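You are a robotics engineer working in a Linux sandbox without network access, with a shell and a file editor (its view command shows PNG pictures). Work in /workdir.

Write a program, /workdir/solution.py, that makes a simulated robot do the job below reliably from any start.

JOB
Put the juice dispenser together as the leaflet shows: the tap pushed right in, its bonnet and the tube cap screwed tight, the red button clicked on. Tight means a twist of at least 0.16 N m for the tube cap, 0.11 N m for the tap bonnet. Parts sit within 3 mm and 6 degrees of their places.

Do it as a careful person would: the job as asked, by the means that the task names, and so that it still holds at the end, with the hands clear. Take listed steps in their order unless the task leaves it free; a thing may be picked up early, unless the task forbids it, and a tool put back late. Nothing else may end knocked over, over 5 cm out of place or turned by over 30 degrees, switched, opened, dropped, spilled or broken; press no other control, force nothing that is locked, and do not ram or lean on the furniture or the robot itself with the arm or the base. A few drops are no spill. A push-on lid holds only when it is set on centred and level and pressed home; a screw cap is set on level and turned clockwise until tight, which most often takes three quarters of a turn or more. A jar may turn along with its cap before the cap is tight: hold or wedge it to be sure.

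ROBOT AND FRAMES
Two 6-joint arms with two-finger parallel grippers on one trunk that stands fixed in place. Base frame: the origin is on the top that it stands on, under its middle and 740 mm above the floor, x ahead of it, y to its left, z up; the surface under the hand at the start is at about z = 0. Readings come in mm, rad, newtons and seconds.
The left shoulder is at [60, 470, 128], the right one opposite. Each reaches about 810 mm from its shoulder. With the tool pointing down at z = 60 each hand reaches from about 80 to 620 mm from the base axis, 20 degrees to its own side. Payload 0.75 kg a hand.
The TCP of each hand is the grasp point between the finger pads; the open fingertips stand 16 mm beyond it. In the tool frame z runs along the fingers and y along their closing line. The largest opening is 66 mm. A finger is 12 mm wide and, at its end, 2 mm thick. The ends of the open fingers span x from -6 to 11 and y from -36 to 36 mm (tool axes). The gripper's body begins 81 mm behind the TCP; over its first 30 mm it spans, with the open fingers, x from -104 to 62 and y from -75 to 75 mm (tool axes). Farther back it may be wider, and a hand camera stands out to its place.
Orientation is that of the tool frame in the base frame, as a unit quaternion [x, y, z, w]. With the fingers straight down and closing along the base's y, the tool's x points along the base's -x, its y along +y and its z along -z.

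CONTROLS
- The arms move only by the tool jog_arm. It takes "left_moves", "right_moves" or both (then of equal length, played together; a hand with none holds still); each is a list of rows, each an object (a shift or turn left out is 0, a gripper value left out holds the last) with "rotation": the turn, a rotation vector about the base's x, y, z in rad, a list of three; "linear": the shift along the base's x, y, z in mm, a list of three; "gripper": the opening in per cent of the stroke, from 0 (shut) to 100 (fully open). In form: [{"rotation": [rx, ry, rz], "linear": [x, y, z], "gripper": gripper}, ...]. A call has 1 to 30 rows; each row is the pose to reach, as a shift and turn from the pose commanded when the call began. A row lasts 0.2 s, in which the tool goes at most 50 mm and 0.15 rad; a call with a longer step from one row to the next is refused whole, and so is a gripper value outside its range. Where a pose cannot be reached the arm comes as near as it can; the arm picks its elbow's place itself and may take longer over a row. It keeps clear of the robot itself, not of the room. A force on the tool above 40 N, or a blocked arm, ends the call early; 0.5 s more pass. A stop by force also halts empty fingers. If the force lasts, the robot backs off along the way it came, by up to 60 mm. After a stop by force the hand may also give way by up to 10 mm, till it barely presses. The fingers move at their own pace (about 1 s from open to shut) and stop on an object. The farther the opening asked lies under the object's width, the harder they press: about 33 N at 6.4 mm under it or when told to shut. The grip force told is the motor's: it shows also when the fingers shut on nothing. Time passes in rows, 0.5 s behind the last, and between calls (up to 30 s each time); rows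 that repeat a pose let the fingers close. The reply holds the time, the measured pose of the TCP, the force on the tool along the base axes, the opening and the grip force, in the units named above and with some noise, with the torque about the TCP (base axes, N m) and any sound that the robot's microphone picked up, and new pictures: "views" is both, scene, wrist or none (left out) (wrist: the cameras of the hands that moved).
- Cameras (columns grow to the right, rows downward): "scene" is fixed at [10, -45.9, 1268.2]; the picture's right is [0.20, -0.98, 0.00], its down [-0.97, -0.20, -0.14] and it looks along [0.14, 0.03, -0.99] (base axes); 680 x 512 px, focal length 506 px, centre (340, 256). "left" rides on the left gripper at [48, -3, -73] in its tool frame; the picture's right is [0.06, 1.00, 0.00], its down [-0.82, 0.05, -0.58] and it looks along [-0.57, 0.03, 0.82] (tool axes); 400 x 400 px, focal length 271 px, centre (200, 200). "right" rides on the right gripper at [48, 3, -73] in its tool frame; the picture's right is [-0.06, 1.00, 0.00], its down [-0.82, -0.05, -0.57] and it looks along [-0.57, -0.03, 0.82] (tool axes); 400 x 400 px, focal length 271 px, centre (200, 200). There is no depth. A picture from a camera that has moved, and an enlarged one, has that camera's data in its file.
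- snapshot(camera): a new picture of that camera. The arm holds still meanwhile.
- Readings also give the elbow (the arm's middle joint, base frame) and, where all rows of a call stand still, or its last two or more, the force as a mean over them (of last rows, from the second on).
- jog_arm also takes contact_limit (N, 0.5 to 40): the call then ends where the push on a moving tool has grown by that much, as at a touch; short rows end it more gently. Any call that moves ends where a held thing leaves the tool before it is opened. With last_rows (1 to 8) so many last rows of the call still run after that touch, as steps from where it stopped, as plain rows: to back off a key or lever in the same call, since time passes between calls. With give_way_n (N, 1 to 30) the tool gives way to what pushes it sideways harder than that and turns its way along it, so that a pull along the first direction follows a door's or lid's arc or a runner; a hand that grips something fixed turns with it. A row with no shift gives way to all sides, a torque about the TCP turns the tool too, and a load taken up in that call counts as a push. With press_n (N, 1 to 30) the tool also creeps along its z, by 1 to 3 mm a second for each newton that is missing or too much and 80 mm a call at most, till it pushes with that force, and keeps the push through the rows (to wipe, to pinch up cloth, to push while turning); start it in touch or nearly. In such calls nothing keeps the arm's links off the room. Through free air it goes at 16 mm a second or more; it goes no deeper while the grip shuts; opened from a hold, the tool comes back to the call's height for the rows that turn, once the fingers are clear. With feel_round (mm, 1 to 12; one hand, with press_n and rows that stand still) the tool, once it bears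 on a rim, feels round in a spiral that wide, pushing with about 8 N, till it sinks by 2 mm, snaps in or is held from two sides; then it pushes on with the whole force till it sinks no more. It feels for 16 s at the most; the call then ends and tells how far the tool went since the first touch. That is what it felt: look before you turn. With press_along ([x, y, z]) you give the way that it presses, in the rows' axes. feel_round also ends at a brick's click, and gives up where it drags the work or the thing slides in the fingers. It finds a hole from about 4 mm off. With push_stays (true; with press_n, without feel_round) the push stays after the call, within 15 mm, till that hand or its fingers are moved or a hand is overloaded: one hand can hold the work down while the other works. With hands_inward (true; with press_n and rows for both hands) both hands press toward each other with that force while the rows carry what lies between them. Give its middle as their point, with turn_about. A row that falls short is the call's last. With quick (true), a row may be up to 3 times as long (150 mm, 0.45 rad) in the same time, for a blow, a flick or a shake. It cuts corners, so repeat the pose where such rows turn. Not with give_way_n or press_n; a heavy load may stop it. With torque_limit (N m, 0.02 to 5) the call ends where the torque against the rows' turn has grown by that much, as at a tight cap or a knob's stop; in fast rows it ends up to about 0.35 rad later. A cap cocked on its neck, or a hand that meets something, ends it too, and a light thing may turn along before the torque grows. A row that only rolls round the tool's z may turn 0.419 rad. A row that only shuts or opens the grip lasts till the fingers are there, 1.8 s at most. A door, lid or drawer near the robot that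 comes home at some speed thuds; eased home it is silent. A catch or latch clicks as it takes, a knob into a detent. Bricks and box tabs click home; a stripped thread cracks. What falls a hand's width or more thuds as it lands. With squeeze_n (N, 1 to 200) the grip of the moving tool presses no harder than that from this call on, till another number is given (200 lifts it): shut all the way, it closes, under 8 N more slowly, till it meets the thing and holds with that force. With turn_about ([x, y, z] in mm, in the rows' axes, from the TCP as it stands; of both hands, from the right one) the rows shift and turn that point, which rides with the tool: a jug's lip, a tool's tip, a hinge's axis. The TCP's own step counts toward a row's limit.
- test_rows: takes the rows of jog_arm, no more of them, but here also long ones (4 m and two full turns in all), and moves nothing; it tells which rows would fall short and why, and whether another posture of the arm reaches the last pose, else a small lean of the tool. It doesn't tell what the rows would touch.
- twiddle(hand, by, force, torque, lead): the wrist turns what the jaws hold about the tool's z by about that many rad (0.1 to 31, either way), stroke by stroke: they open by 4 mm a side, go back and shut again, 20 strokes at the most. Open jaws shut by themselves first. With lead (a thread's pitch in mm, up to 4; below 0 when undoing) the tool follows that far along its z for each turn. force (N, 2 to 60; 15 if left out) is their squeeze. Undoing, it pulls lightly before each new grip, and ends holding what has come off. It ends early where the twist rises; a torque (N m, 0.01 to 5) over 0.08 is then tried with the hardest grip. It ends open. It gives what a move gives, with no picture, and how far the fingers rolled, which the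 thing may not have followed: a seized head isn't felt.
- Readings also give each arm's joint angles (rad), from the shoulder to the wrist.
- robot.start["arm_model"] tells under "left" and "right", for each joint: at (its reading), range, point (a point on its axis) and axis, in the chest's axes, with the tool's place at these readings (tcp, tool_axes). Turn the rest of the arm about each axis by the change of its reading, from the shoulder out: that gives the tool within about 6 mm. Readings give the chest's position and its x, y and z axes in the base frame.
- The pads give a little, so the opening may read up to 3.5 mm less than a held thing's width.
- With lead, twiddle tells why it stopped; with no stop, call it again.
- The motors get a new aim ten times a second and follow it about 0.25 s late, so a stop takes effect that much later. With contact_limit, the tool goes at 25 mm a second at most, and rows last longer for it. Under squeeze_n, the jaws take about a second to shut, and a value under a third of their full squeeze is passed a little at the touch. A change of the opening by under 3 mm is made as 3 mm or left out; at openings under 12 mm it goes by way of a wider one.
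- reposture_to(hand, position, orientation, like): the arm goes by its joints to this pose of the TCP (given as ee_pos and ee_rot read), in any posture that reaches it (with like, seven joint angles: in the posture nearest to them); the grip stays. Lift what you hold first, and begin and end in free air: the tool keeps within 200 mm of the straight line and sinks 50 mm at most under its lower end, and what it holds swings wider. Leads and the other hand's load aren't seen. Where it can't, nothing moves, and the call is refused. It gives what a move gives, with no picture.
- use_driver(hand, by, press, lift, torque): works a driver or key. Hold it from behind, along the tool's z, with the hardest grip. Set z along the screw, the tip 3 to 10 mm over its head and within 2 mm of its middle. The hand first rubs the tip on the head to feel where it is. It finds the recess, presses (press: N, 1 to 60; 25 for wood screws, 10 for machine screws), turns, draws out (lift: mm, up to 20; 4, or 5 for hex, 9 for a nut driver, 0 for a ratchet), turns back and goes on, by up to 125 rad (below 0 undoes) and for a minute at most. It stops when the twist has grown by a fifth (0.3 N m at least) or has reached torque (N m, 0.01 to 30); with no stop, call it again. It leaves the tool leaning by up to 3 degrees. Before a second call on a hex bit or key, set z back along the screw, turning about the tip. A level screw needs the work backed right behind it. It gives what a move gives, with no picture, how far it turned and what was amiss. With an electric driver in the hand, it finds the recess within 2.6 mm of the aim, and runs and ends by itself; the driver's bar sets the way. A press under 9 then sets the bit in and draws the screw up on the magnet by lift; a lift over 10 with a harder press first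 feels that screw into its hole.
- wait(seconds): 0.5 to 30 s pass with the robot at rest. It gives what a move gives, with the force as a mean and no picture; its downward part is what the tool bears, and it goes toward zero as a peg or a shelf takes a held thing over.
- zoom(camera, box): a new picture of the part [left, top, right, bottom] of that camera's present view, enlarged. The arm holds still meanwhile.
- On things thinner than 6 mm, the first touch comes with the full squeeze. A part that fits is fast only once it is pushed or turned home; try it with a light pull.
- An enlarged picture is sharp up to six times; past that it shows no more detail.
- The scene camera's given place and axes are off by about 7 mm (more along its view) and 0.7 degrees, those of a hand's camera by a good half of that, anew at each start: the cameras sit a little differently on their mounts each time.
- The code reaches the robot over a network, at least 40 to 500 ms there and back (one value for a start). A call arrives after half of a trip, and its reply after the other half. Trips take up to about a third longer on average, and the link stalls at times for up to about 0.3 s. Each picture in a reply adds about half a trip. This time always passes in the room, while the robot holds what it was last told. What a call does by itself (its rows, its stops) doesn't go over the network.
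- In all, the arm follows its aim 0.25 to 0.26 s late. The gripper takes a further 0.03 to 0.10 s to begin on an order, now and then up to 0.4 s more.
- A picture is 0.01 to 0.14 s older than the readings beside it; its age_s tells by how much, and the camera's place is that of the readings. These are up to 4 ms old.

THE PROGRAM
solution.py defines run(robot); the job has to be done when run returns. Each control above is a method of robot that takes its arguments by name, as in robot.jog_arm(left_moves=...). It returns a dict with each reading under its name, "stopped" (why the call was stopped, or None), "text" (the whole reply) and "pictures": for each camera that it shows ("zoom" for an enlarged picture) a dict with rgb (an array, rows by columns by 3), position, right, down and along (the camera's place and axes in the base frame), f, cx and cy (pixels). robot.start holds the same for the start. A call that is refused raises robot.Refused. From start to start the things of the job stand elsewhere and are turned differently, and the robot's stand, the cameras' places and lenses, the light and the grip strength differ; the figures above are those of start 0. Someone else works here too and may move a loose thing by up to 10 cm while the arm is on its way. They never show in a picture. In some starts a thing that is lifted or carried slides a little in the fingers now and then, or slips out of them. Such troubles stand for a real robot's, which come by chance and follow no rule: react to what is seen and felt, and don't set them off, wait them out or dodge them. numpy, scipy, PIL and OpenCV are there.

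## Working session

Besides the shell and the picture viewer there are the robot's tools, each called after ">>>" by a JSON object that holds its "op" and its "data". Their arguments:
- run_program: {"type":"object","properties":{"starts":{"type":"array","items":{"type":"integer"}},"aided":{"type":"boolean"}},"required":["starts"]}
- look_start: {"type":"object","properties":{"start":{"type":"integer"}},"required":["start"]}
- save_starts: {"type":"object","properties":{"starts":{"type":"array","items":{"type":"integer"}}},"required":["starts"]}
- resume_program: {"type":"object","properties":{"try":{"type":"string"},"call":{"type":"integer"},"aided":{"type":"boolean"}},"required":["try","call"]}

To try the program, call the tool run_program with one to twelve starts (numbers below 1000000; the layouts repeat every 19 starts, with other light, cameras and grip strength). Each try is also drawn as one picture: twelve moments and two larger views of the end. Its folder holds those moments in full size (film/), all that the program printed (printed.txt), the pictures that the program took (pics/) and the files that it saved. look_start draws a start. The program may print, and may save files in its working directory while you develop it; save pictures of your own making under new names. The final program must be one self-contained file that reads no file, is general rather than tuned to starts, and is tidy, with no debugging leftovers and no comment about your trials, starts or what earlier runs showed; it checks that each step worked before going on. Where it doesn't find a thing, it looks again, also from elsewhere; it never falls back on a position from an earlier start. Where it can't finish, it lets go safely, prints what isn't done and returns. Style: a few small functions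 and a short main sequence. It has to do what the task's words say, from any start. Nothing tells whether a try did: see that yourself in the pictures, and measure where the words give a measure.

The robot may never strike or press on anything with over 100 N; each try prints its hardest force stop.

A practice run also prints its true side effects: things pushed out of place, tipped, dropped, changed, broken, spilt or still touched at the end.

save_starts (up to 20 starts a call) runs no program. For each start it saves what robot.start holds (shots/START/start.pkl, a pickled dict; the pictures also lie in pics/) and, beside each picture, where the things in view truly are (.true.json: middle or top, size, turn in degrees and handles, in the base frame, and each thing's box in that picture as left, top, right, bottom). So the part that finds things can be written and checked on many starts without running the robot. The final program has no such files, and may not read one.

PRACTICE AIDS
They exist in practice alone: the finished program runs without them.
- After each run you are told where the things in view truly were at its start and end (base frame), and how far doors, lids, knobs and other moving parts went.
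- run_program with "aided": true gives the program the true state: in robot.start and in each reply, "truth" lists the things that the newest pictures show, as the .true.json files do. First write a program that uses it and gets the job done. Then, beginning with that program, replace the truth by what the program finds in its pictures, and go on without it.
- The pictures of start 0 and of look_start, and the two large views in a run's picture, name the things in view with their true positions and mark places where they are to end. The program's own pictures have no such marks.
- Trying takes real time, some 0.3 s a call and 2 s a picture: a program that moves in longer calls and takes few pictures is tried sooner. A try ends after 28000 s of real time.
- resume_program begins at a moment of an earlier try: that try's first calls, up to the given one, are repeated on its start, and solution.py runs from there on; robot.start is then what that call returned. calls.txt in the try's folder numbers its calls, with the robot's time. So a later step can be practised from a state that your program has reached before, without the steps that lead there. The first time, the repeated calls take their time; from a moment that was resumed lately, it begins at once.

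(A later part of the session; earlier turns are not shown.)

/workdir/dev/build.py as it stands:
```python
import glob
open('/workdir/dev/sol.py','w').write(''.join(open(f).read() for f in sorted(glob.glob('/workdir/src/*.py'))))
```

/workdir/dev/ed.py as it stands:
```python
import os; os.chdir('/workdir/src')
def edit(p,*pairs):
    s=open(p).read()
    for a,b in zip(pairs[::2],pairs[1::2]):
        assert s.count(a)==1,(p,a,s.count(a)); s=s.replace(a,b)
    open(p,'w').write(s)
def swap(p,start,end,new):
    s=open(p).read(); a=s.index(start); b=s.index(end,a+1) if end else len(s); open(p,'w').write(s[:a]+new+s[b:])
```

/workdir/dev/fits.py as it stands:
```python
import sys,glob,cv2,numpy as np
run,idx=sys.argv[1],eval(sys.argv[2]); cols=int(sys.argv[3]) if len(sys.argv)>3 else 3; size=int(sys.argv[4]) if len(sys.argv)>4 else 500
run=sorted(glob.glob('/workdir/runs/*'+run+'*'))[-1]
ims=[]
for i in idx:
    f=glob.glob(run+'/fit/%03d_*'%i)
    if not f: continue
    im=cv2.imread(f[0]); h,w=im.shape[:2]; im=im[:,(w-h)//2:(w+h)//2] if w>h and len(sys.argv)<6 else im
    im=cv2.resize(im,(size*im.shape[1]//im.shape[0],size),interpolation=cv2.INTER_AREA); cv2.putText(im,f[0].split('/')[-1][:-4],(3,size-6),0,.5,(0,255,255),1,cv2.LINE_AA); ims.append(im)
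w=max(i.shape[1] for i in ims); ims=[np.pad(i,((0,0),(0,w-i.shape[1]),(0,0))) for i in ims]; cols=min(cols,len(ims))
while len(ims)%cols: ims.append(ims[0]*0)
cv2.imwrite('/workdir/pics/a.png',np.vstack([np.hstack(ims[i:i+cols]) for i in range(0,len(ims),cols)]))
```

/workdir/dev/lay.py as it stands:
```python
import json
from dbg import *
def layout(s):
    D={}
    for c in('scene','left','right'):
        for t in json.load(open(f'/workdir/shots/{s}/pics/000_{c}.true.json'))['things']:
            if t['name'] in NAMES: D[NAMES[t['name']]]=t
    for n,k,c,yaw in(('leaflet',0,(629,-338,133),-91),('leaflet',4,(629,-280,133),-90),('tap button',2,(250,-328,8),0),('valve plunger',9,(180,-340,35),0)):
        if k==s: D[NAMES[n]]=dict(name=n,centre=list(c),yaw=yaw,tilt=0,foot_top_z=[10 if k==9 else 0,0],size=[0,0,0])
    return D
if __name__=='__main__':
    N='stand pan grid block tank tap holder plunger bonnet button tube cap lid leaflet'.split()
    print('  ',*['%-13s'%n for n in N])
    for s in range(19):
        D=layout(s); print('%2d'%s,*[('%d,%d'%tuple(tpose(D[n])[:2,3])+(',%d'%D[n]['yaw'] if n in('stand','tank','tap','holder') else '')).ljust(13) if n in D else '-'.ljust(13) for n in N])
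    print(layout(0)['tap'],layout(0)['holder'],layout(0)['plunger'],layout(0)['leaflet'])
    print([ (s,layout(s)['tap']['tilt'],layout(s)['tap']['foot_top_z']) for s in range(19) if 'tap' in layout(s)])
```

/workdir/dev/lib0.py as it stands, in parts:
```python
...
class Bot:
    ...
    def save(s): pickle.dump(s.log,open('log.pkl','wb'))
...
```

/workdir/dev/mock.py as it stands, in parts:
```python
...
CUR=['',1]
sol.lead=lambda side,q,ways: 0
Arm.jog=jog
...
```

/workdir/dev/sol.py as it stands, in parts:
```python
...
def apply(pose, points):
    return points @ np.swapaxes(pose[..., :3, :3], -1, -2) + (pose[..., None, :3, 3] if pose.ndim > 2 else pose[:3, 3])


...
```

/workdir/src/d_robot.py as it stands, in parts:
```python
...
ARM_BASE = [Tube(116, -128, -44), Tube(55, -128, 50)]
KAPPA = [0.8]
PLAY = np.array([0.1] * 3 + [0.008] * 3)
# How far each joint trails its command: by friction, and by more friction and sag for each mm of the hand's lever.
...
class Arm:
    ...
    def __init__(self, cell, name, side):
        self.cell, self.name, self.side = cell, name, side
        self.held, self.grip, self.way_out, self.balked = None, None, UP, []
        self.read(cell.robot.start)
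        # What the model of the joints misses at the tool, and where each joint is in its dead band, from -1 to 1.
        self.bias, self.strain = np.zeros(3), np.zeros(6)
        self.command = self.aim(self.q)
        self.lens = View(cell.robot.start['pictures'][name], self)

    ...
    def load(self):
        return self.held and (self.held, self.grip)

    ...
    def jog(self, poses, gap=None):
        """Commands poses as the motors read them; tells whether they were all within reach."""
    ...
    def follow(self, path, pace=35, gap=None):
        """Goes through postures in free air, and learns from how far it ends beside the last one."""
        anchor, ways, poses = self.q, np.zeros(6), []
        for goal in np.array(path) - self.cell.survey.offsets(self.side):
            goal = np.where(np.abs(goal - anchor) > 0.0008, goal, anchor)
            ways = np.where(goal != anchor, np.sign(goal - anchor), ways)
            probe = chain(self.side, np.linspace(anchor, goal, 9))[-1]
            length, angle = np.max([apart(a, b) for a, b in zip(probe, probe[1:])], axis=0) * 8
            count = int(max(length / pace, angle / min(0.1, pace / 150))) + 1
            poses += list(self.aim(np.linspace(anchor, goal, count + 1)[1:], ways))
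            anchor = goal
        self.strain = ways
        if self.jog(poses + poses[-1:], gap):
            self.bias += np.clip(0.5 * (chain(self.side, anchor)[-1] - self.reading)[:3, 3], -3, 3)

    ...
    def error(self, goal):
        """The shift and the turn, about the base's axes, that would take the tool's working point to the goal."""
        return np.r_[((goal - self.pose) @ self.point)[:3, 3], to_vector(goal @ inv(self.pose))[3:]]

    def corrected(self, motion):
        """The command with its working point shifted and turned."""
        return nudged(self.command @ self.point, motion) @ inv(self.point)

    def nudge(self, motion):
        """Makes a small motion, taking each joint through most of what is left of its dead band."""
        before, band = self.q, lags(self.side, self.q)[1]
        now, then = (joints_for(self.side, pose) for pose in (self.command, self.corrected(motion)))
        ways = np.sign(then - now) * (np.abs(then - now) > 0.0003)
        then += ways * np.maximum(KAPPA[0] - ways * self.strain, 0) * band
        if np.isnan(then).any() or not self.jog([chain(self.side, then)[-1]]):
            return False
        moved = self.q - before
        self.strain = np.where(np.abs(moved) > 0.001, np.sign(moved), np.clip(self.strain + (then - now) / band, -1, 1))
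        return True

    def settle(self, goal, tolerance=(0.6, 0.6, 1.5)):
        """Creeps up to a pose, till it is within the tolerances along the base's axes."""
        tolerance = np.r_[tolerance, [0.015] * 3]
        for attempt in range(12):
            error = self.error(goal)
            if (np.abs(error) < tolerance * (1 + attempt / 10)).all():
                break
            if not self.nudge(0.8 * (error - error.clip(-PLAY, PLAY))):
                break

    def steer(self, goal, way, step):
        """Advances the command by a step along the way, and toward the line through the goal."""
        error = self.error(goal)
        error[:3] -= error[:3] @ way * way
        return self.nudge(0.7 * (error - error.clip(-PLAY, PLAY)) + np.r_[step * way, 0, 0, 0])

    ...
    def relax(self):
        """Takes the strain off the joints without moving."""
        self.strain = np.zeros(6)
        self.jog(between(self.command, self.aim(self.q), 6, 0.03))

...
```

>>> {"op": "run_program", "data": {"starts": [76,81,87,88], "aided": true}}

```text
start 76: the program ran to its end; ended at 562 s after 508 calls; force stops 0; side effects: none; picture: runs/076_start76/film.png
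truly, at the start (base frame, mm): dispenser stand middle [343.0, -10.0, 74.0], turned 88.0 degrees; drip pan middle [176.0, 210.0, 8.0], turned 147.0 degrees; drip grid middle [243.0, 354.0, 11.0], turned 5.0 degrees; cooling block middle [270.0, 510.0, 11.0], turned -48.0 degrees; juice tank middle [421.0, 207.0, 60.0], turned -122.0 degrees; valve plunger middle [185.0, -282.0, 35.0], turned -72.0 degrees; ice tube middle [451.0, -146.0, 60.0], turned 159.0 degrees; tank lid middle [442.0, -293.0, 24.0], turned -85.0 degrees; tap bonnet middle [121.0, 9.0, 8.0], turned -121.0 degrees; tap button middle [350.0, -421.0, 8.0], turned 14.0 degrees; tube cap middle [308.0, -145.0, 8.0], turned -84.0 degrees; tap holder middle [194.0, -242.0, 14.0], turned -72.0 degrees
truly, at the end (base frame, mm): dispenser stand middle [343.0, -10.0, 74.0], turned 88.0 degrees; drip pan middle [176.0, 210.0, 8.0], turned 147.0 degrees; drip grid middle [243.0, 354.0, 11.0], turned 5.0 degrees; cooling block middle [270.0, 510.0, 11.0], turned -48.0 degrees; juice tank middle [421.0, 207.0, 60.0], turned -122.0 degrees; tap body middle [290.0, -359.0, 12.0], turned 2.0 degrees; valve plunger middle [185.0, -282.0, 35.0], turned -72.0 degrees; ice tube middle [451.0, -146.0, 60.0], turned 159.0 degrees; tank lid middle [442.0, -293.0, 24.0], turned -85.0 degrees; tap bonnet middle [121.0, 9.0, 8.0], turned -121.0 degrees; tap button middle [350.0, -421.0, 8.0], turned 14.0 degrees; tube cap middle [308.0, -145.0, 8.0], turned -84.0 degrees; dust cover middle [460.0, 910.0, 44.0], turned -90.0 degrees; pulp strainer middle [295.0, 910.0, 8.0], turned -90.0 degrees; orange cone middle [385.0, 1060.0, 27.0], turned -90.0 degrees

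start 81: the program ran to its end; ended at 483 s after 467 calls; force stops 0; side effects: none; picture: runs/076_start81/film.png
truly, at the start (base frame, mm): dispenser stand middle [384.0, 0.0, 74.0], turned -87.0 degrees; drip pan middle [146.0, 101.0, 8.0], turned 57.0 degrees; drip grid middle [179.0, 314.0, 11.0], turned 144.0 degrees; cooling block middle [450.0, 429.0, 11.0], turned 3.0 degrees; juice tank middle [413.0, 243.0, 60.0], turned 47.0 degrees; tap body middle [277.0, -440.0, 12.0], turned -134.0 degrees; valve plunger middle [270.0, -291.0, 35.0], turned -79.0 degrees; ice tube middle [423.0, -146.0, 60.0], turned -16.0 degrees; tank lid middle [433.0, -276.0, 24.0], turned -87.0 degrees; tap bonnet middle [211.0, -121.0, 8.0], turned -15.0 degrees; tap button middle [86.0, -204.0, 8.0], turned 114.0 degrees; tube cap middle [327.0, -131.0, 8.0], turned -19.0 degrees; tap holder middle [284.0, -252.0, 14.0], turned -79.0 degrees; leaflet middle [619.0, -336.0, 133.0], turned -89.0 degrees
truly, at the end (base frame, mm): dispenser stand middle [384.0, 0.0, 74.0], turned -87.0 degrees; drip pan middle [146.0, 101.0, 8.0], turned 57.0 degrees; drip grid middle [179.0, 314.0, 11.0], turned 144.0 degrees; cooling block middle [450.0, 429.0, 11.0], turned 3.0 degrees; juice tank middle [413.0, 243.0, 60.0], turned 47.0 degrees; tap body middle [277.0, -440.0, 12.0], turned -134.0 degrees; valve plunger middle [270.0, -291.0, 35.0], turned -79.0 degrees; ice tube middle [423.0, -146.0, 60.0], turned -16.0 degrees; tank lid middle [433.0, -276.0, 24.0], turned -87.0 degrees; tap bonnet middle [211.0, -121.0, 8.0], turned -15.0 degrees; tap button middle [86.0, -204.0, 8.0], turned 114.0 degrees; tube cap middle [327.0, -131.0, 8.0], turned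 -19.0 degrees

start 87: the program ran to its end; ended at 458 s after 466 calls; force stops 0; side effects: none; picture: runs/076_start87/film.png
truly, at the start (base frame, mm): dispenser stand middle [350.0, 10.0, 74.0], turned -95.0 degrees; drip pan middle [162.0, 106.0, 8.0], turned 78.0 degrees; drip grid middle [251.0, 210.0, 11.0], turned -19.0 degrees; cooling block middle [137.0, 323.0, 11.0], turned -126.0 degrees; juice tank middle [390.0, 260.0, 60.0], turned -11.0 degrees; tap body middle [190.0, -385.0, 12.0], turned -37.0 degrees; valve plunger middle [259.0, -297.0, 35.0], turned -93.0 degrees; ice tube middle [450.0, -119.0, 60.0], turned -110.0 degrees; tank lid middle [380.0, -451.0, 24.0], turned 178.0 degrees; tap bonnet middle [183.0, -110.0, 8.0], turned 132.0 degrees; tap button middle [136.0, -247.0, 8.0], turned -72.0 degrees; tube cap middle [296.0, -127.0, 8.0], turned -88.0 degrees; tap holder middle [282.0, -263.0, 14.0], turned -93.0 degrees; leaflet middle [601.0, -291.0, 133.0], turned -88.0 degrees
truly, at the end (base frame, mm): dispenser stand middle [350.0, 10.0, 74.0], turned -95.0 degrees; drip pan middle [162.0, 106.0, 8.0], turned 78.0 degrees; drip grid middle [251.0, 210.0, 11.0], turned -19.0 degrees; cooling block middle [137.0, 323.0, 11.0], turned -126.0 degrees; juice tank middle [390.0, 260.0, 60.0], turned -11.0 degrees; tap body middle [190.0, -385.0, 12.0], turned -37.0 degrees; valve plunger middle [259.0, -297.0, 35.0], turned -93.0 degrees; ice tube middle [450.0, -119.0, 60.0], turned -110.0 degrees; tank lid middle [380.0, -451.0, 24.0], turned 178.0 degrees; tap bonnet middle [183.0, -110.0, 8.0], turned 132.0 degrees; tap button middle [136.0, -247.0, 8.0], turned -72.0 degrees; tube cap middle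 [296.0, -127.0, 8.0], turned -88.0 degrees

start 88: the program ran to its end; ended at 418 s after 452 calls; force stops 0; side effects: none; picture: runs/076_start88/film.png
truly, at the start (base frame, mm): dispenser stand middle [345.0, 93.0, 74.0], turned 88.0 degrees; drip pan middle [250.0, 311.0, 8.0], turned 145.0 degrees; drip grid middle [282.0, 479.0, 11.0], turned -171.0 degrees; cooling block middle [142.0, 191.0, 11.0], turned -78.0 degrees; juice tank middle [438.0, 293.0, 60.0], turned 2.0 degrees; tap body middle [416.0, -157.0, 12.0], turned 154.0 degrees; valve plunger middle [171.0, -230.0, 35.0], turned -117.0 degrees; ice tube middle [426.0, -77.0, 60.0], turned -87.0 degrees; tank lid middle [374.0, -317.0, 24.0], turned 75.0 degrees; tap bonnet middle [110.0, 40.0, 8.0], turned -8.0 degrees; tap button middle [362.0, -451.0, 8.0], turned 167.0 degrees; tube cap middle [188.0, -55.0, 8.0], turned -123.0 degrees; tap holder middle [206.0, -208.0, 14.0], turned -117.0 degrees; leaflet middle [578.0, -213.0, 133.0], turned -91.0 degrees
truly, at the end (base frame, mm): dispenser stand middle [345.0, 93.0, 74.0], turned 88.0 degrees; drip pan middle [250.0, 311.0, 8.0], turned 145.0 degrees; drip grid middle [282.0, 479.0, 11.0], turned -171.0 degrees; cooling block middle [142.0, 191.0, 11.0], turned -78.0 degrees; juice tank middle [438.0, 293.0, 60.0], turned 2.0 degrees; tap body middle [416.0, -157.0, 12.0], turned 154.0 degrees; valve plunger middle [171.0, -230.0, 35.0], turned -117.0 degrees; ice tube middle [426.0, -77.0, 60.0], turned -87.0 degrees; tank lid middle [374.0, -317.0, 24.0], turned 75.0 degrees; tap bonnet middle [110.0, 40.0, 8.0], turned -8.0 degrees; tap button middle [362.0, -451.0, 8.0], turned 167.0 degrees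; tube cap middle [188.0, -55.0, 8.0], turned -123.0 degrees; dust cover middle [410.0, 960.0, 44.0], turned -90.0 degrees; pulp strainer middle [245.0, 960.0, 8.0], turned -90.0 degrees
```

```bash
cd /workdir/dev; cat > t24.py <<'EOF'
import pickle,glob,sys,numpy as np
np.set_printoptions(precision=2,suppress=True)
D=[d for f in glob.glob('/workdir/runs/%s*/d.pkl'%sys.argv[1]) for d in pickle.load(open(f,'rb'))]
def at(T,h):
    k=np.argmax(T[:,2]>=h)
    if k==0: return np.hypot(*T[0,:2])
    s=(h-T[k-1,2])/(T[k,2]-T[k-1,2]); return np.hypot(*(T[k-1,:2]*(1-s)+T[k,:2]*s))
for m in sorted({d[3:5] for d in D}):
    S=[d for d in D if d[3:5]==m]; e=np.array([[at(d[5],h) for h in(-1,0,2,4)] for d in S])
    print(m,len(S),'rms',np.sqrt((e**2).mean(0)),'max',e.max(0),'by posture',np.array([np.sqrt(np.mean([at(d[5],0)**2 for d in S if d[:3]==p])) for p in sorted({d[:3] for d in D})]))
print(sorted({d[:3] for d in D}))
EOF
python3 t24.py 076
```

```text
('A', -9) 40 rms [0.46 0.47 0.6  0.54] max [0.88 0.91 2.11 1.11] by posture [0.43 0.5  0.28 0.62 0.45]
('C', 0.5) 40 rms [0.65 0.68 0.78 0.8 ] max [1.86 1.54 2.47 2.61] by posture [0.66 0.65 0.54 0.49 0.95]
('C', 0.85) 40 rms [0.62 0.59 0.74 0.87] max [1.43 1.36 1.98 2.51] by posture [0.65 0.47 0.44 0.53 0.8 ]
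('D', -9) 40 rms [0.51 0.55 0.53 0.58] max [1.44 1.48 1.59 1.68] by posture [0.57 0.42 0.51 0.36 0.8 ]
('D', 0.7) 40 rms [0.86 0.81 0.79 1.02] max [3.08 2.65 1.82 2.95] by posture [0.93 0.65 0.67 0.66 1.05]
[(430, 50, 0.3), (450, 50, 0), (460, 190, 0), (500, 190, -0.5), (560, 50, -0.5)]
```

```bash
cd /workdir/dev; cat > e1.py <<'EOF'
from ed import *
swap('d_robot.py','    def nudge(','    def settle(','')
edit('d_robot.py',
'''        # What the model of the joints misses at the tool, and where each joint is in its dead band, from -1 to 1.
        self.bias, self.strain = np.zeros(3), np.zeros(6)
''','''        self.bias = np.zeros(3)
''','        self.strain = ways\n','','        self.strain = np.zeros(6)\n','','KAPPA = [0.8]\n','',
'self.nudge(0.8 * (error - error.clip(-PLAY, PLAY)))','self.jog([self.corrected(0.8 * (error - error.clip(-PLAY, PLAY)))])',
'self.nudge(0.7 * (error - error.clip(-PLAY, PLAY)) + np.r_[step * way, 0, 0, 0])','self.jog([self.corrected(0.7 * (error - error.clip(-PLAY, PLAY)) + np.r_[step * way, 0, 0, 0])])')
EOF
python3 e1.py; rm e1.py; sed -i 's/sol.lead=lambda side,q,ways: 0/sol.lags=lambda side,q: (0,0)/' mock.py
./lg 075_start81 "#244 t458" "#378 " all | grep -B1 -E "< enter|held ok" | grep -v "^--\|snapshot\|< enter" | sed 's/moved.*vs/vs/; s/ M \[.*//' | cut -c1-120;  ./lg 075_start81 "=== STEP 5" "=== STEP 6" all | grep -B1 -E "< enter|held ok|rest .* tank|TRUTH" | grep -v "^--\|snapshot\|stand" | sed 's/sur.*vs/vs/; s/ M \[.*//' | cut -c1-120
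```

```text
 fit 42 held ok l grid score 0.60 n 479 sur 1.2 vs truth [-3.7 3.7 -0.7 -0.2 -0.4 -0.1]
 fit 44 held ok l grid score 0.61 n 479 sur 1.3 vs truth [-3.2 3.7 -1.2 -0.3 -0.6 0.2]
 . #262 t481 jog_ l 1 [129.7 23.3 50.3] F [1. -10. 7.]
 fit 46 held ok l grid score 0.61 n 480 sur 0.8 vs truth [-3.8 4.3 -1.9 -0.2 -0.4 0.2]
 . #274 t493 jog_ l 1 [130.2 23.9 50.2] F [-0. 2. 7.]
 fit 48 held ok l grid score 0.62 n 479 sur 0.5 vs truth [-2.9 3.8 -1.9 -0.3 -0.4 0.4]
 . #287 t507 jog_ l 1 [130.3 25.6 49.8] F [-1. -11. 8.]
 fit 50 held ok l grid score 0.62 n 478 sur 1.5 vs truth [-4. 4.1 -1.3 -0.3 -0.5 0.4]
 . #304 t524 jog_ l 1 [130.6 24.1 50.1] F [2. -10. 14.]
 fit 52 held ok l grid score 0.60 n 478 sur 2.6 vs truth [-3.2 3.4 -2.1 -0.5 -0.2 0.5]
 . #315 t536 jog_ l 1 [128.8 24. 49.9] F [1. -10. 7.]
 fit 54 held ok l grid score 0.60 n 478 sur 0.4 vs truth [-3.5 4. -1.6 -0.4 -0.6 0.2]
 . #333 t553 jog_ l 1 [130.7 22. 49.9] F [0. -1. 7.]
 fit 56 held ok l grid score 0.63 n 478 sur 0.4 vs truth [-3.1 3.7 -1.8 -0.5 -0.7 0.5]
 . #345 t566 jog_ l 1 [129.8 26.1 49.6] F [1. -12. 6.]
 fit 58 held ok l grid score 0.59 n 479 sur 0.3 vs truth [-3. 4.2 -1.6 -0.8 -1.4 0.7]
 fit 59 held ok l grid score 0.61 n 486 sur 1.3 vs truth [-0.9 4.3 -0.8 -0.1 3.6 0.2]
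 fit 109 held ok r tap score 0.76 n 233 vs truth [0.5 2.4 -6.2 19.4 -0.1 1.3]
 fit 110 held ok r tap score 0.69 n 234 vs truth [0.4 19.7 -24.9 101.8 0.4 0.3]
 fit 114 held ok l tap score 0.70 n 259 vs truth [3.3 4.6 6.9 -13.5 -0.1 0.9]
 fit 115 held ok l tap score 0.56 n 254 vs truth [2.8 -3.6 -0.9 1.8 0.1 1.2]
 fit 117 rest FAIL l tank score 0.00 n 0 vs truth [3.1 -2.4 -1.1 0.1 0. 0.9]
 fit 118 held ok l tap score 0.58 n 254 vs truth [4. -3.8 -1.4 0.6 -0.1 0.5]
 fit 120 rest ok l tank score 0.71 n 64 vs truth [2.5 -2.9 -0.1 -0.1 -0. 3.1]
 . #582 t993 jog_ l 1 [99.9 57.3 153. ] F [-7. 1. 1.]
-< enter False
 fit 121 held ok l tap score 0.56 n 260 vs truth [3.5 -3.8 -1.7 0.3 -0.7 0.6]
 fit 123 rest ok l tank score 0.63 n 61 vs truth [2.5 -3. -1.1 0.1 0.1 0.7]
 . #597 t1010 jog_ l 1 [103.7 58.8 150.3] F [-7. -4. -5.]
-< enter False
 fit 124 held ok l tap score 0.59 n 259 vs truth [2.5 -4.2 -1.2 0.4 -0.2 0.2]
 fit 126 rest ok l tank score 0.60 n 67 vs truth [2.5 -3.5 -0.5 0. 0. 0.6]
 . #611 t1027 jog_ l 1 [103.6 58.2 151.5] F [-7. -4. -3.]
-< enter False
 fit 127 held ok l tap score 0.56 n 262 vs truth [2.7 -3.7 -0.9 0.1 -0.3 0.6]
 fit 129 rest ok l tank score 0.63 n 68 vs truth [2.8 -3.2 -0.8 0. 0. 0.6]
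 . #627 t1045 jog_ l 1 [103.4 56.8 151.2] F [-7. 1. -3.]
-< enter False
 fit 130 held ok l tap score 0.56 n 260 vs truth [3.2 -4.9 -1. 0.6 -0.1 0.5]
 fit 132 rest ok l tank score 0.62 n 68 vs truth [2.8 -3.5 -1. 0. 0. 1.4]
 . #643 t1063 jog_ l 1 [103.4 55.3 150. ] F [-8. -3. -3.]
-< enter False
 fit 133 held ok l tap score 0.53 n 261 vs truth [2.4 -4.3 -1.4 0.4 -0.2 1. ]
 fit 135 rest ok l tank score 0.67 n 67 vs truth [2.9 -3.4 -0.6 0. 0.1 1.6]
 . #655 t1078 jog_ l 1 [99.8 49.8 150.8] F [-6. -4. -6.]
-< enter False
 fit 136 held ok l tap score 0.60 n 257 vs truth [4. -4.8 -0.8 -0.5 -1.8 1.2]
 fit 138 rest ok l tank score 0.66 n 67 vs truth [2.4 -3.7 -1.2 0. 0.1 1.2]
 . #682 t1106 jog_ l 1 [107. 52.5 149.5] F [-6. -3. -1.]
-< enter False
 fit 139 held ok l tap score 0.63 n 260 vs truth [4. -4.3 -1.4 0.4 -1.7 1.1]
 fit 140 held ok l tap score 0.63 n 261 vs truth [1.7 34. 13.3 -125. -0.6 0. ]
 fit 147 held ok l tap score 0.52 n 260 vs truth [2.6 0.7 -4.5 -1.1 -0.4 1.7]
 fit 148 held ok l tap score 0.66 n 263 vs truth [3.6 -4.1 -1.1 0.3 -0.2 0.2]
 fit 150 rest FAIL l tank score 0.00 n 0 vs truth [1.9 -3. -1.3 0. 0.1 -0.2]
 fit 151 held ok l tap score 0.60 n 263 vs truth [3.8 -4.6 -1. 0. -0.2 0.4]
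 fit 153 rest ok l tank score 0.64 n 52 vs truth [2.3 -3.2 -0.7 -0. 0.1 2.2]
 . #757 t1230 jog_ l 1 [129.6 47.3 154.2] F [-14. 2. 3.]
-< enter True
 fit 155 rest ok l tank score 0.32 n 520 vs truth [2.5 -3.8 -1.3 0. -0. 4.8]
 fit 158 rest ok l tank score 0.42 n 325 vs truth [2.5 -2.7 -1.2 0. -0. 4.8]
 fit 161 rest ok l tank score 0.25 n 359 vs truth [2.9 -2.4 -0.9 0.5 0. 4.9]
 misfit [0.2 0.2 2. ]
 TRUTH tap [157.0, 60.0, 150.0] yaw -92.0 tilt 1 [122.0, 179.0] in seat [0.1 0.1 -1.2 0. 0. 0. ]
```

```bash
cd /workdir/dev; grep -h "TRUTH pan\|TRUTH grid" ../runs/0[67][0578]*/log.txt | sed 's/  */ /g; s/TRUTH//' | awk '{print $1, $0}' | sed 's/^\([a-z]*\) .* tilt/\1 tilt/' | sort | uniq | cut -c1-80; python3 build.py; python3 fits.py 075_start81 "[45,47,49]" 3 500
```

```text
grid tilt 0 [10.0, 31.0] in seat [ -0. -0.2 0. 0. 0. 180. ]
grid tilt 0 [10.0, 31.0] in seat [ -0.9 1.6 0. -0. -0. -180. ]
grid tilt 0 [10.0, 31.0] in seat [ -1.1 0.5 0. 0. 0. 179. ]
grid tilt 0 [10.0, 31.0] in seat [ -2.2 -0.4 0. 0. 0. 180. ]
grid tilt 0 [10.0, 31.0] in seat [ 0. 1.7 0. -0. -0. -180. ]
grid tilt 0 [10.0, 31.0] in seat [ 0.7 0.7 0. -0. -0. -180. ]
grid tilt 0 [10.0, 31.0] in seat [ 0.7 0.8 0. 0. 0. -1. ]
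grid tilt 0 [10.0, 31.0] in seat [ 1.1 2.1 0. -0. -0. -179. ]
grid tilt 0 [10.0, 31.0] in seat [ 1.8 -2.2 0. 0. 0. 0. ]
grid tilt 0 [10.0, 31.0] in seat [ 2.4 2.7 0. 0. 0. -0. ]
grid tilt 0 [10.0, 31.0] in seat [ 2.7 1.7 0. -0. -0. -179. ]
grid tilt 0 [10.0, 31.0] in seat [-0.1 -1.5 0. 0. 0. 1. ]
pan tilt 0 [6.0, 22.0] in seat [ 0.3 -0.3 0. 0. 0. 180. ]
pan tilt 0 [6.0, 22.0] in seat [ 0.4 -0.3 0. 0. 0. 0. ]
pan tilt 0 [6.0, 22.0] in seat [ 0.6 -0.2 0. 0. 0. 0. ]
pan tilt 0 [6.0, 22.0] in seat [ 0.8 -0.7 0. 0. 0. 0. ]
pan tilt 0 [6.0, 22.0] in seat [ 0.8 -1.2 0. 0. 0. 0. ]
pan tilt 0 [6.0, 22.0] in seat [ 1.9 -0.4 0. -0. -0. -180. ]
pan tilt 0 [6.0, 22.0] in seat [-0.1 -1.5 0. 0. 0. 0. ]
pan tilt 0 [6.0, 22.0] in seat [-0.2 -0.5 0. 0. 0. 0. ]
pan tilt 0 [6.0, 22.0] in seat [-0.9 1.6 0. 0. 0. 0. ]
pan tilt 0 [6.0, 22.0] in seat [-2.3 -1.4 0. 0. 0. 0. ]
pan tilt 0 [6.0, 22.0] in seat [-2.6 0.2 0. 0. 0. 0. ]
pan tilt 2 [6.0, 24.0] in seat [ 0.9 -1.4 1. 0. 0. 180. ]
pan tilt 3 [8.0, 28.0] in seat [-3.2 -1.4 4. 0. 0. 0. ]
pan tilt 4 [6.0, 28.0] in seat [-2.2 -1.3 3. 0. 0. -1. ]
pan tilt 7 [6.0, 28.0] in seat [ -0.6 1.9 3. 0. 0. 179. ]
```

View /workdir/pics/a.png

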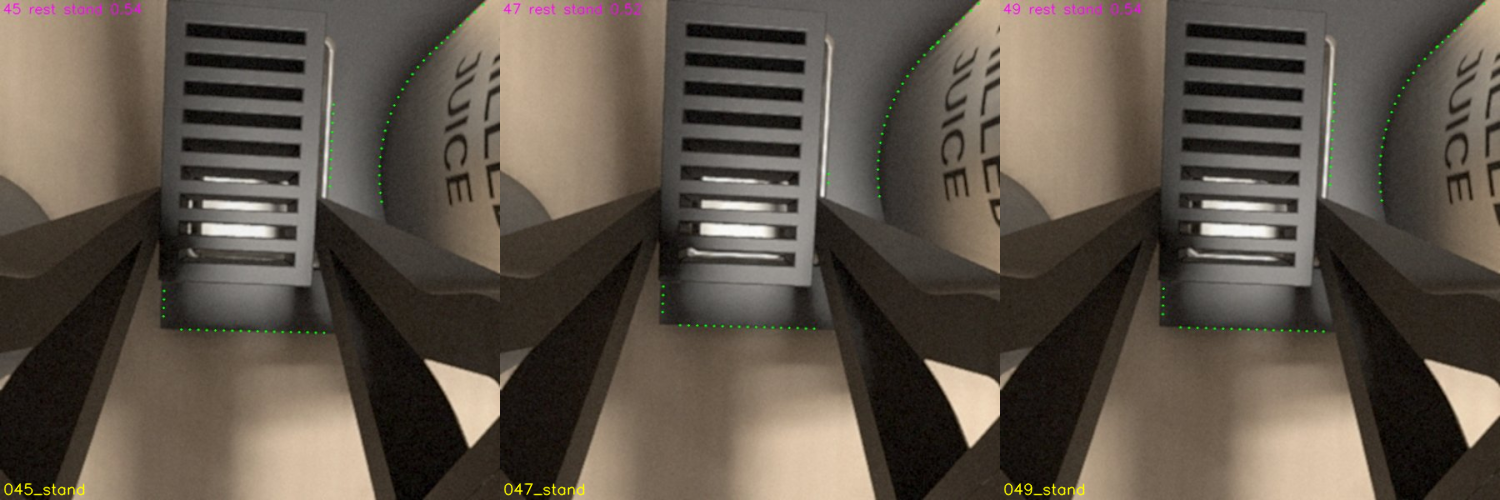

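```bash
cd /workdir/dev; python3 fits.py 075_start81 "[117,121,123,129,135,153]" 3 500
```

```text
(no output)
```

View /workdir/pics/a.png

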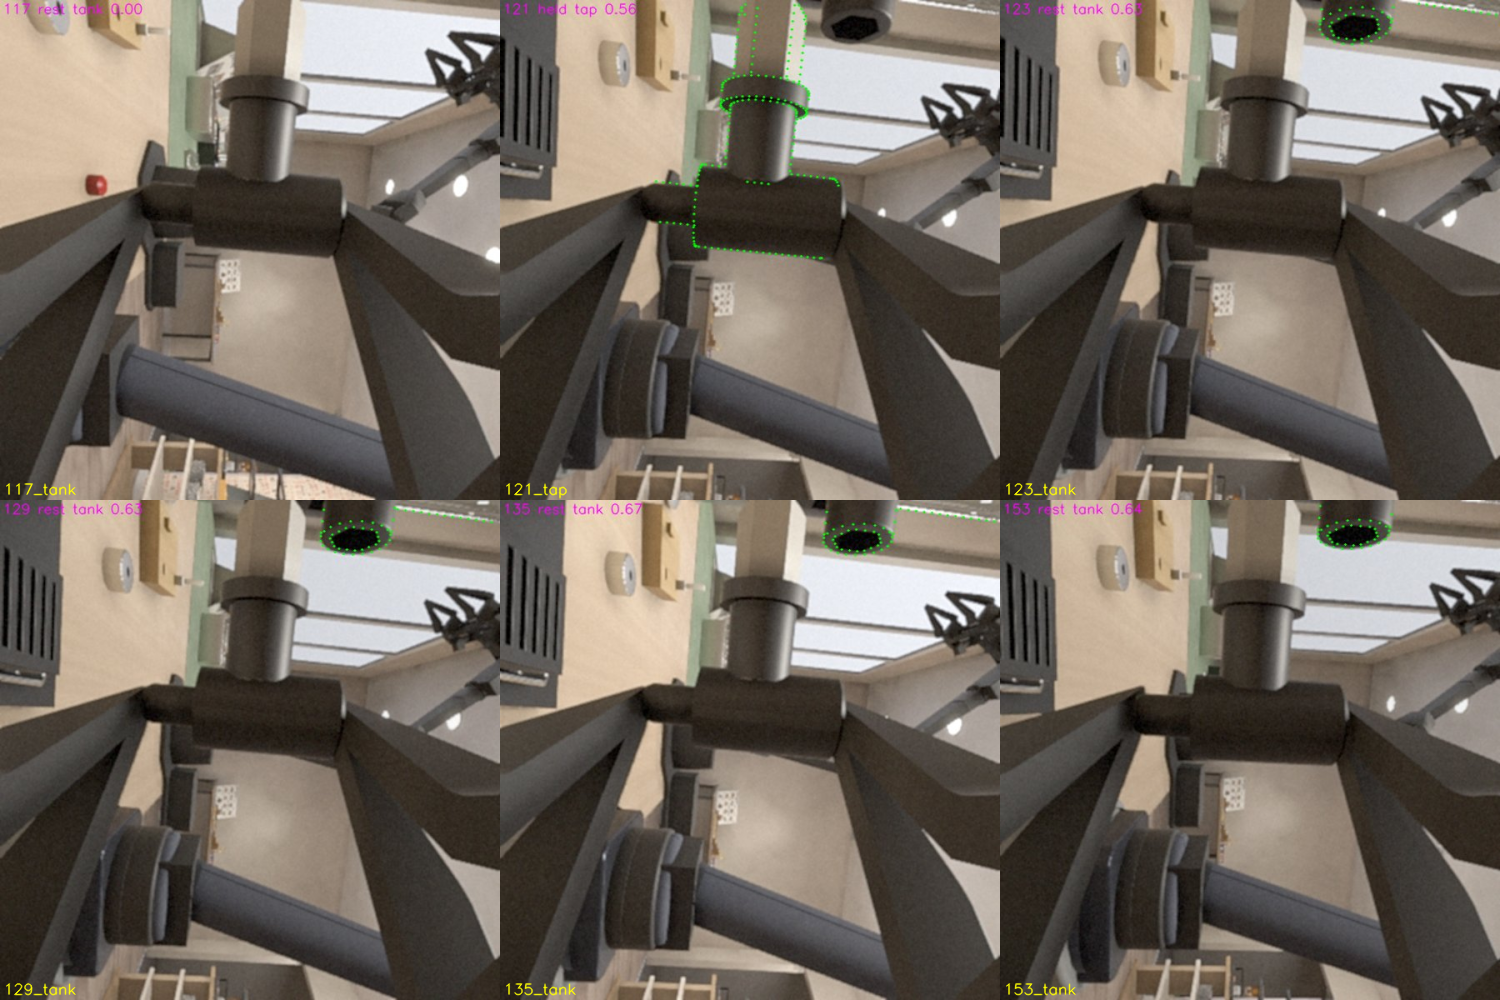

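```bash
cd /workdir/dev; ./lg 075_start88 "#6[0-9][0-9] " "END" | sed -n '/> is_seated/,$p' | grep -v "^ \[" | sed 's/ n [0-9]* sur/ sur/' | head -26 | cut -c1-150; ./lg 075_start76 "=== STEP 1" "=== STEP 2" | grep -E "rest .* grid|misfit|is_seated|recover|pick" | cut -c1-150 | head -32
```

```text
> is_seated right tap #656 t993
 !! #657 STOP: None | stops so far: 2
 fit 135 rest FAIL r stand score 0.13 sur 2.9 moved [-0.7 2.4 0.8 -0.1 -0.1 0.2] vs truth [-5.7 -28.6 0.4 -0.1 0.1 -3.3]
 fit 136 rest FAIL r tank score 0.11 sur 1.3 moved [-1. 1.2 -0.2 0.2 0.1 0.4] vs truth [-4.3 -28.2 -0.7 0.3 0.4 -1.4]
 fit 137 rest ok r tap score 0.58 sur 1.0 moved [1.3 0.3 1.5 -0.1 0.4 -0.9] vs truth [1.4 1. -0.6 1.2 0.8 0.7]
 !! #659 STOP: None | stops so far: 2
 fit 138 rest FAIL r stand score 0.12 sur 2.1 moved [-1.2 1.3 -0.6 -0. -0. -0.1] vs truth [-6.3 -29.6 -0.9 0. 0.2 -3.5]
 fit 139 rest FAIL r tank score 0.12 sur 2.7 moved [3.3 -0.4 -0.3 -0. -0.1 3.3] vs truth [-0.1 -29.9 -0.9 0. 0.2 1.5]
 fit 140 rest ok r tap score 0.46 sur 1.4 moved [-0.1 0.3 -0.3 0. -0.4 -0.4] vs truth [1.1 1.3 -1. 1.3 0.4 0.3]
 !! #661 STOP: None | stops so far: 2
 !! #662 STOP: None | stops so far: 2
 fit 141 rest FAIL r stand score 0.18 sur 0.6 moved [-0.1 0.1 0. 0.1 0. 0.1] vs truth [-5.3 -30.9 -0.4 0.2 0.2 -3.4]
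 fit 142 rest FAIL r tank score 0.17 sur 0.9 moved [-0.7 0.3 -0.3 -0. 0.2 -0. ] vs truth [-4. -29.1 -0.8 0. 0.5 -1.8]
 fit 143 rest ok r tap score 0.56 sur 0.6 moved [-0.1 0.4 -0.4 0.1 -0. 0. ] vs truth [1.2 1.5 -1.2 1.3 0.5 0.4]
 misfit [1.5 -30.1 3.1]
 TRUTH tap [273.0, 73.0, 150.0] yaw 96.0 tilt 1 [122.0, 179.0] in seat [0.7 -0.4 -1.2 0. 0. 0. ]
< is_seated False
> recover #663 t1016
 !! #664 STOP: None | stops so far: 2
 !! #665 STOP: None | stops so far: 2
 !! #666 STOP: None | stops so far: 2
 !! #667 STOP: None | stops so far: 2
 !! #668 STOP: None | stops so far: 2
 !! #669 STOP: None | stops so far: 2
 !! #670 STOP: None | stops so far: 2
 !! #671 STOP: None | stops so far: 2
-> pick left grid #102 t258
 fit 25 rest ok l grid score 0.53 n 402 sur 1.5 moved [-0.7 -0.7 -0.6 -0. 0.5 0.2] vs truth [-1.6 0.3 -0.5 -0. 0.4 -0.4]
 fit 26 rest ok l grid score 0.61 n 456 sur 0.9 moved [-0.8 -0.1 -0.2 0. 0.3 -0.1] vs truth [-2.4 0.2 -0.7 0. 0.7 -0.5]
> is_seated left grid #135 t309
 fit 33 rest ok l grid score 0.42 n 532 sur 3.5 moved [7. 0.2 -5.6 -0.3 -0.4 -0.1] vs truth [4.1 4.8 -4.9 -0. -0.6 -0.8]
 fit 35 rest FAIL l grid score 0.31 n 580 sur 1.2 moved [-0.2 1.1 0.6 0.1 0.1 -0.2] vs truth [3.2 5.9 -3.7 0.1 -0.5 -0.9]
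 fit 37 rest ok l grid score 0.47 n 494 sur 0.5 moved [0.1 -0.5 0.3 0. -0. -0. ] vs truth [3.4 4.3 -4. -0. -0.6 -0.8]
 misfit [7. -3.6 0.6]
< is_seated False
> recover #142 t332
 fit 38 rest ok r grid score 0.76 n 513 sur 0.6 moved [-1.8 -0.6 0.6 0.8 0.2 0.1] vs truth [1.7 3.9 -3.5 0.8 -0.4 -0.7]
 fit 39 rest ok r grid score 0.66 n 501 sur 2.1 moved [-2.4 1.1 0.9 0.3 0.2 -0.3] vs truth [-0.4 5. -2.6 1.1 -0.2 -1. ]
 fit 40 rest ok r grid score 0.69 n 640 sur 3.3 moved [0.2 0.2 1. -1.4 -0.1 -0.2] vs truth [0.2 4.7 -1.8 -0.3 -0.3 -1. ]
> is_seated right grid #158 t371
 fit 42 rest ok r grid score 0.75 n 511 sur 1.7 moved [1.3 0.1 -1.1 1.7 -1.9 0.5] vs truth [1.3 4.7 -3.1 1.8 -2.3 -0.5]
 fit 44 rest ok r grid score 0.69 n 610 sur 4.5 moved [-0.9 0.1 0.9 -1.8 1.3 -0.6] vs truth [0.3 4.6 -2.3 0. -0.9 -1.1]
 fit 46 rest ok r grid score 0.59 n 658 sur 3.7 moved [-0.9 -0.9 0. 0.2 1.4 0. ] vs truth [-0.8 3.8 -2.2 0.2 0.4 -1. ]
 misfit [3.6 -1.2 0.3]
< is_seated False
-> pick left grid #165 t397
 fit 47 rest ok l grid score 0.55 n 396 sur 0.7 moved [-1.7 0.3 0.1 -0.1 0.2 -0.4] vs truth [-2. 4.5 -1.8 -0. 0. -1.3]
 fit 48 rest ok l grid score 0.61 n 450 sur 1.6 moved [0.4 0.4 0.4 0. -0.5 0.6] vs truth [-1.6 4.8 -1.4 0. -0.5 -0.7]
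> is_seated left grid #206 t453
 fit 55 rest ok l grid score 0.43 n 512 sur 2.0 moved [-3.6 -0.9 2.9 -0.6 -0.5 -0.5] vs truth [-5. 3.6 1.9 0.1 -1.4 -0.2]
 fit 57 rest ok l grid score 0.59 n 510 sur 3.6 moved [4.9 -0.2 0.9 -0.1 -0.4 0. ] vs truth [0. 3.5 2.7 0. -1.8 -0.2]
 fit 59 rest ok l grid score 0.40 n 608 sur 1.6 moved [0.8 0.2 0.4 0.5 0.3 -0.2] vs truth [-0.6 3.8 3.3 0.6 -1.3 -0.3]
 misfit [1.4 3.8 1.4]
< is_seated False
> recover #213 t472
 fit 60 rest ok r grid score 0.67 n 496 sur 1.1 moved [-1.2 0.8 -1.9 1.2 2.5 -0.2] vs truth [-2. 4.6 1.3 1.6 1. -0.5]
 fit 61 rest ok r grid score 0.52 n 495 sur 1.4 moved [1.5 -0.9 -1.2 -0.1 -0.1 -0.1] vs truth [-0.6 3.7 0.1 1.5 0.9 -0.6]
 fit 62 rest ok r grid score 0.66 n 542 sur 3.7 moved [0.2 -0.8 -1. -1.4 -1.1 -0. ] vs truth [-0.7 3.3 -0.8 0.1 -0.2 -0.6]
```

```bash
cd /workdir/runs; ls 068_start9/film; python3 -c "
from PIL import Image
im=Image.open('068_start9/film.png'); print(im.size)
w,h=im.size; im.crop((0,h-int(h*0.42),w,h)).save('/workdir/pics/a.png')"
```

```text
00_0s.png
01_74s.png
02_133s.png
03_242s.png
04_337s.png
05_522s.png
06_728s.png
07_1047s.png
08_1223s.png
09_1506s.png
10_1760s.png
11_2099s.png
(1280, 1000)
```

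View /workdir/pics/a.png

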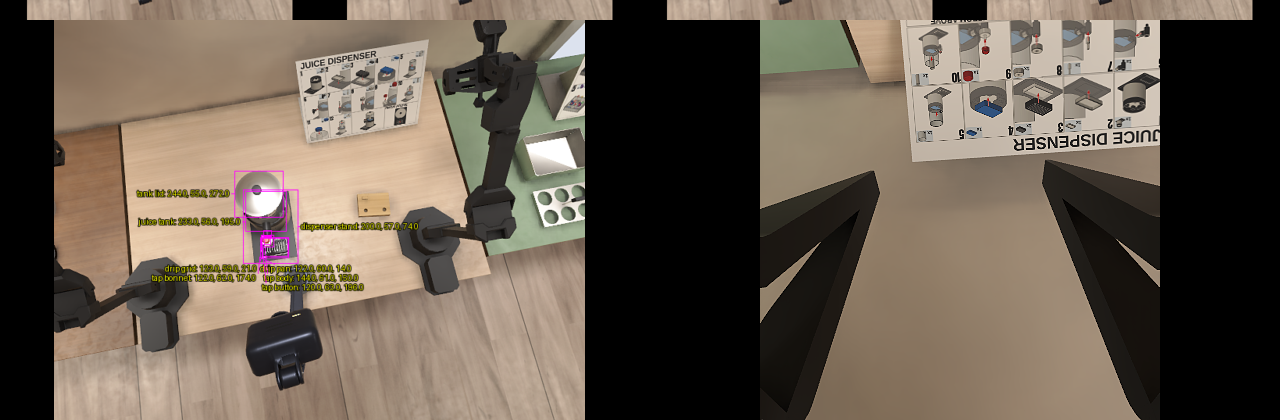

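```bash
cd /workdir/dev; python3 - <<'EOF'
import pickle,cv2,glob,numpy as np
from dbg import *
ims=[]
for run,k in ('075_start81',156),('075_start81',159),('075_start88',140):
    d=pickle.load(open(glob.glob('/workdir/runs/%s/fit/p%03d_*'%(run,k))[0],'rb'))
    p=apply(d['pose'],np.array([0,30,0.])); u,v=(d['centre']+d['f']*p[:2]/p[2]); r=int(45*d['f']/p[2])
    im=cv2.getRectSubPix(d['rgb'],(2*r,2*r),(float(u),float(v))); ims.append(cv2.resize(((im/255.)**.55*255).astype(np.uint8),(380,380),interpolation=cv2.INTER_CUBIC))
cv2.imwrite('/workdir/pics/a.png',np.hstack(ims)[...,::-1])
EOF
```

```text
(no output)
```

View /workdir/pics/a.png

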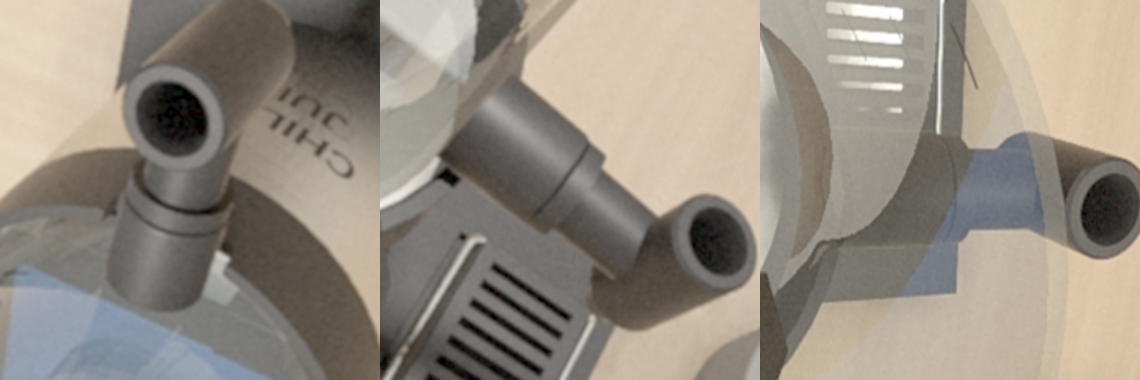

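```bash
cd /workdir/dev; f() { grep -B$3 -A$4 -m1 "$2" ../runs/$1/log.txt | grep -v "follow err\|STOP: None" | sed 's/  */ /g; s/\[ /[/g; s/ M \[.*\] gap/ gap/' | cut -c1-150; echo; }; f 075_start87 "not properly" 22 0; f 075_start87 "is not where" 2 0; f 075_start81 "is not where" 34 0
```

```text
 . #510 t912 jog_ l 1 [297.4 88. 261.4] F [-0. 2. 18.] gap 0.0 
 . #511 t913 jog_ l 1 [297.4 88. 261.4] F [1. 3. 20.] gap 0.0 
> insert right #511 t913 real 783
 . #512 t920 jog_ r 30 [145.8 -92.6 281.6] F [-1. -6. -6.] gap 31.4 
 . #513 t924 jog_ r 16 [140.2 30.4 243.4] F [-1. -9. -4.] gap 31.4 
 . #514 t925 jog_ r 2 [139.1 31.7 243.9] F [-0. -7. -3.] gap 31.4 
 . #515 t927 jog_ r 4 [139.1 8.1 242.8] F [2. 12. 4.] gap 31.4 
 . #516 zoom right
 fit 113 held ok r bonnet score 0.43 n 138 sur 0.1 moved [0.2 0.1 -2.9 -0.1 0.3 -0. ] vs truth [-4.9 -1.7 -3.2 -1.1 -0.6 2. ]
 [0.29, 0.38, 0.43, 0.39, 0.33, 0.28]
 fit 114 rest ok r tap score 0.56 n 387 sur 1.6 moved [-0.7 -2.8 0. 0. 0. -1.4] vs truth [1.4 -5.2 2.7 -0.2 -0.2 -0.1]
 fit 115 rest ok r plunger score 0.66 n 66 sur 0.3 moved [0.1 -0.4 0.1 0.3 0.3 0. ] vs truth [-4.2 -1.3 2.8 -0.1 -0.1 1. ]
 . #517 t930 jog_ r 5 [139.4 32.3 233. ] F [-2. -11. -6.] gap 31.4 
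 . #518 t931 jog_ r 3 [143.8 9.5 231.6] F [2. 10. 3.] gap 31.4 
 . #519 zoom right
 fit 116 held FAIL r bonnet score 0.34 n 164 sur 0.5 moved [0. -0. 0. -0. 0. 0.] vs truth [-4.8 -2.4 -3.4 0.3 -0.4 3. ]
 [0.34, 0.37, 0.35, 0.21, 0.25, 0.25]
XXXX insert raised: the bonnet is not properly in the hand ['insert', 'look_at_seat', 'check_hold']

 . #320 snapshot right
 fit 70 rest FAIL r tap score 0.33 n 155 sur 2.4 moved [-0.1 -2.5 -13.4 5.1 -0. -0. ] vs truth [-0.1 -2.3 10.5 -0. 180. -0.8]
XXXX pick raised: the tap is not where it was ['pick', 'spot']

 . #142 t285 jog_ l 4 g26 [301.9 51.2 192.1] F [-4. 8. -4.] gap 26.1 
 . #143 snapshot left
 fit 27 rest ok l stand score 0.62 n 374 sur 1.1 moved [-0.4 -0. 0.9 -0. 0.1 -0.3] vs truth [1.3 -4.2 -0.8 0. 0.1 -0. ]
 . #144 t287 jog_ l 4 [301.4 51.3 157.8] F [0. -2. 3.] gap 26.1 
 . #145 t288 jog_ l 1 [301.9 51.2 153.6] F [1. -2. 3.] gap 26.1 
 . #146 t289 jog_ l 1 [303.2 51.9 152.8] F [-0. -1. 2.] gap 26.1 
 . settle 2 [0. 0.1 -0.5 -0.2 0.2 -0.3]
 . #147 t290 jog_ l 1 g0 [303. 51.5 152.4] F [-1. 0. 5.] gap 5.5 
 . #148 t291 jog_ l 1 [302.9 51.5 152.4] F [6. -10. 10.] gap 5.5 
 . #149 t292 jog_ l 1 [302.7 52.1 152.5] F [13. -17. 8.] gap 5.8 
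 . #150 t293 jog_ l 1 [302.2 55.9 153. ] F [14. -16. 9.] gap 5.8 
 . #151 t294 jog_ l 1 [302.1 57.6 153.4] F [15. -16. 8.] gap 5.8 
 . #152 t295 jog_ l 1 [298.6 60.4 152.9] F [11. -9. 1.] gap 6.1 
 . #153 t296 jog_ l 1 [293.8 59.5 151.8] F [16. -14. 4.] gap 6.1 
 . #154 t296 jog_ l 1 [293.1 60.2 151.5] F [16. -15. 4.] gap 6.1 
 . #155 t297 jog_ l 1 [288.3 62.3 150.4] F [19. -13. 5.] gap 6.1 
 . #156 t298 jog_ l 1 [288.3 62.2 150.5] F [19. -12. 5.] gap 6.1 
 . #157 t299 jog_ l 1 [283.1 63.1 149.3] F [16. -8. 3.] gap 5.8 
 . #158 t300 jog_ l 1 [278. 63.5 148.4] F [17. -10. -1.] gap 5.5 
 . #159 t301 jog_ l 1 [271.1 63.2 147.6] F [15. -8. -4.] gap 5.5 
 . #160 t302 jog_ l 1 [262.5 64.3 147.2] F [14. -9. -8.] gap 5.2 
 . #161 t303 jog_ l 1 [254.6 65.5 147.9] F [12. -8. -6.] gap 5.2 
 . #162 t304 jog_ l 1 [245.6 67.4 148.2] F [14. -11. -7.] gap 5.2 
 . #163 t306 jog_ l 6 [242.2 67.7 148.4] F [-1. 0. 0.] gap 5.2 
 . #164 t307 jog_ l 1 g26 [241.4 66.4 148.3] F [-2. -4. 1.] gap 25.5 
 . #165 t308 jog_ l 5 [241.1 68.2 191.9] F [1. -0. -3.] gap 26.1 
 . #166 t310 jog_ l 5 g66 [280.2 117.1 274.1] F [0. -0. -3.] gap 66.1 
 . #167 snapshot left
 . #168 snapshot left
 fit 28 rest FAIL l stand score 0.37 n 592 sur 2.9 moved [3.1 0.4 1.4 0.1 -0.9 -3.4] vs truth [2.5 -4.1 -4.9 -0.3 0.5 0.5]
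XXXX drag raised: the stand is not where it was ['drag', 'spot']
```

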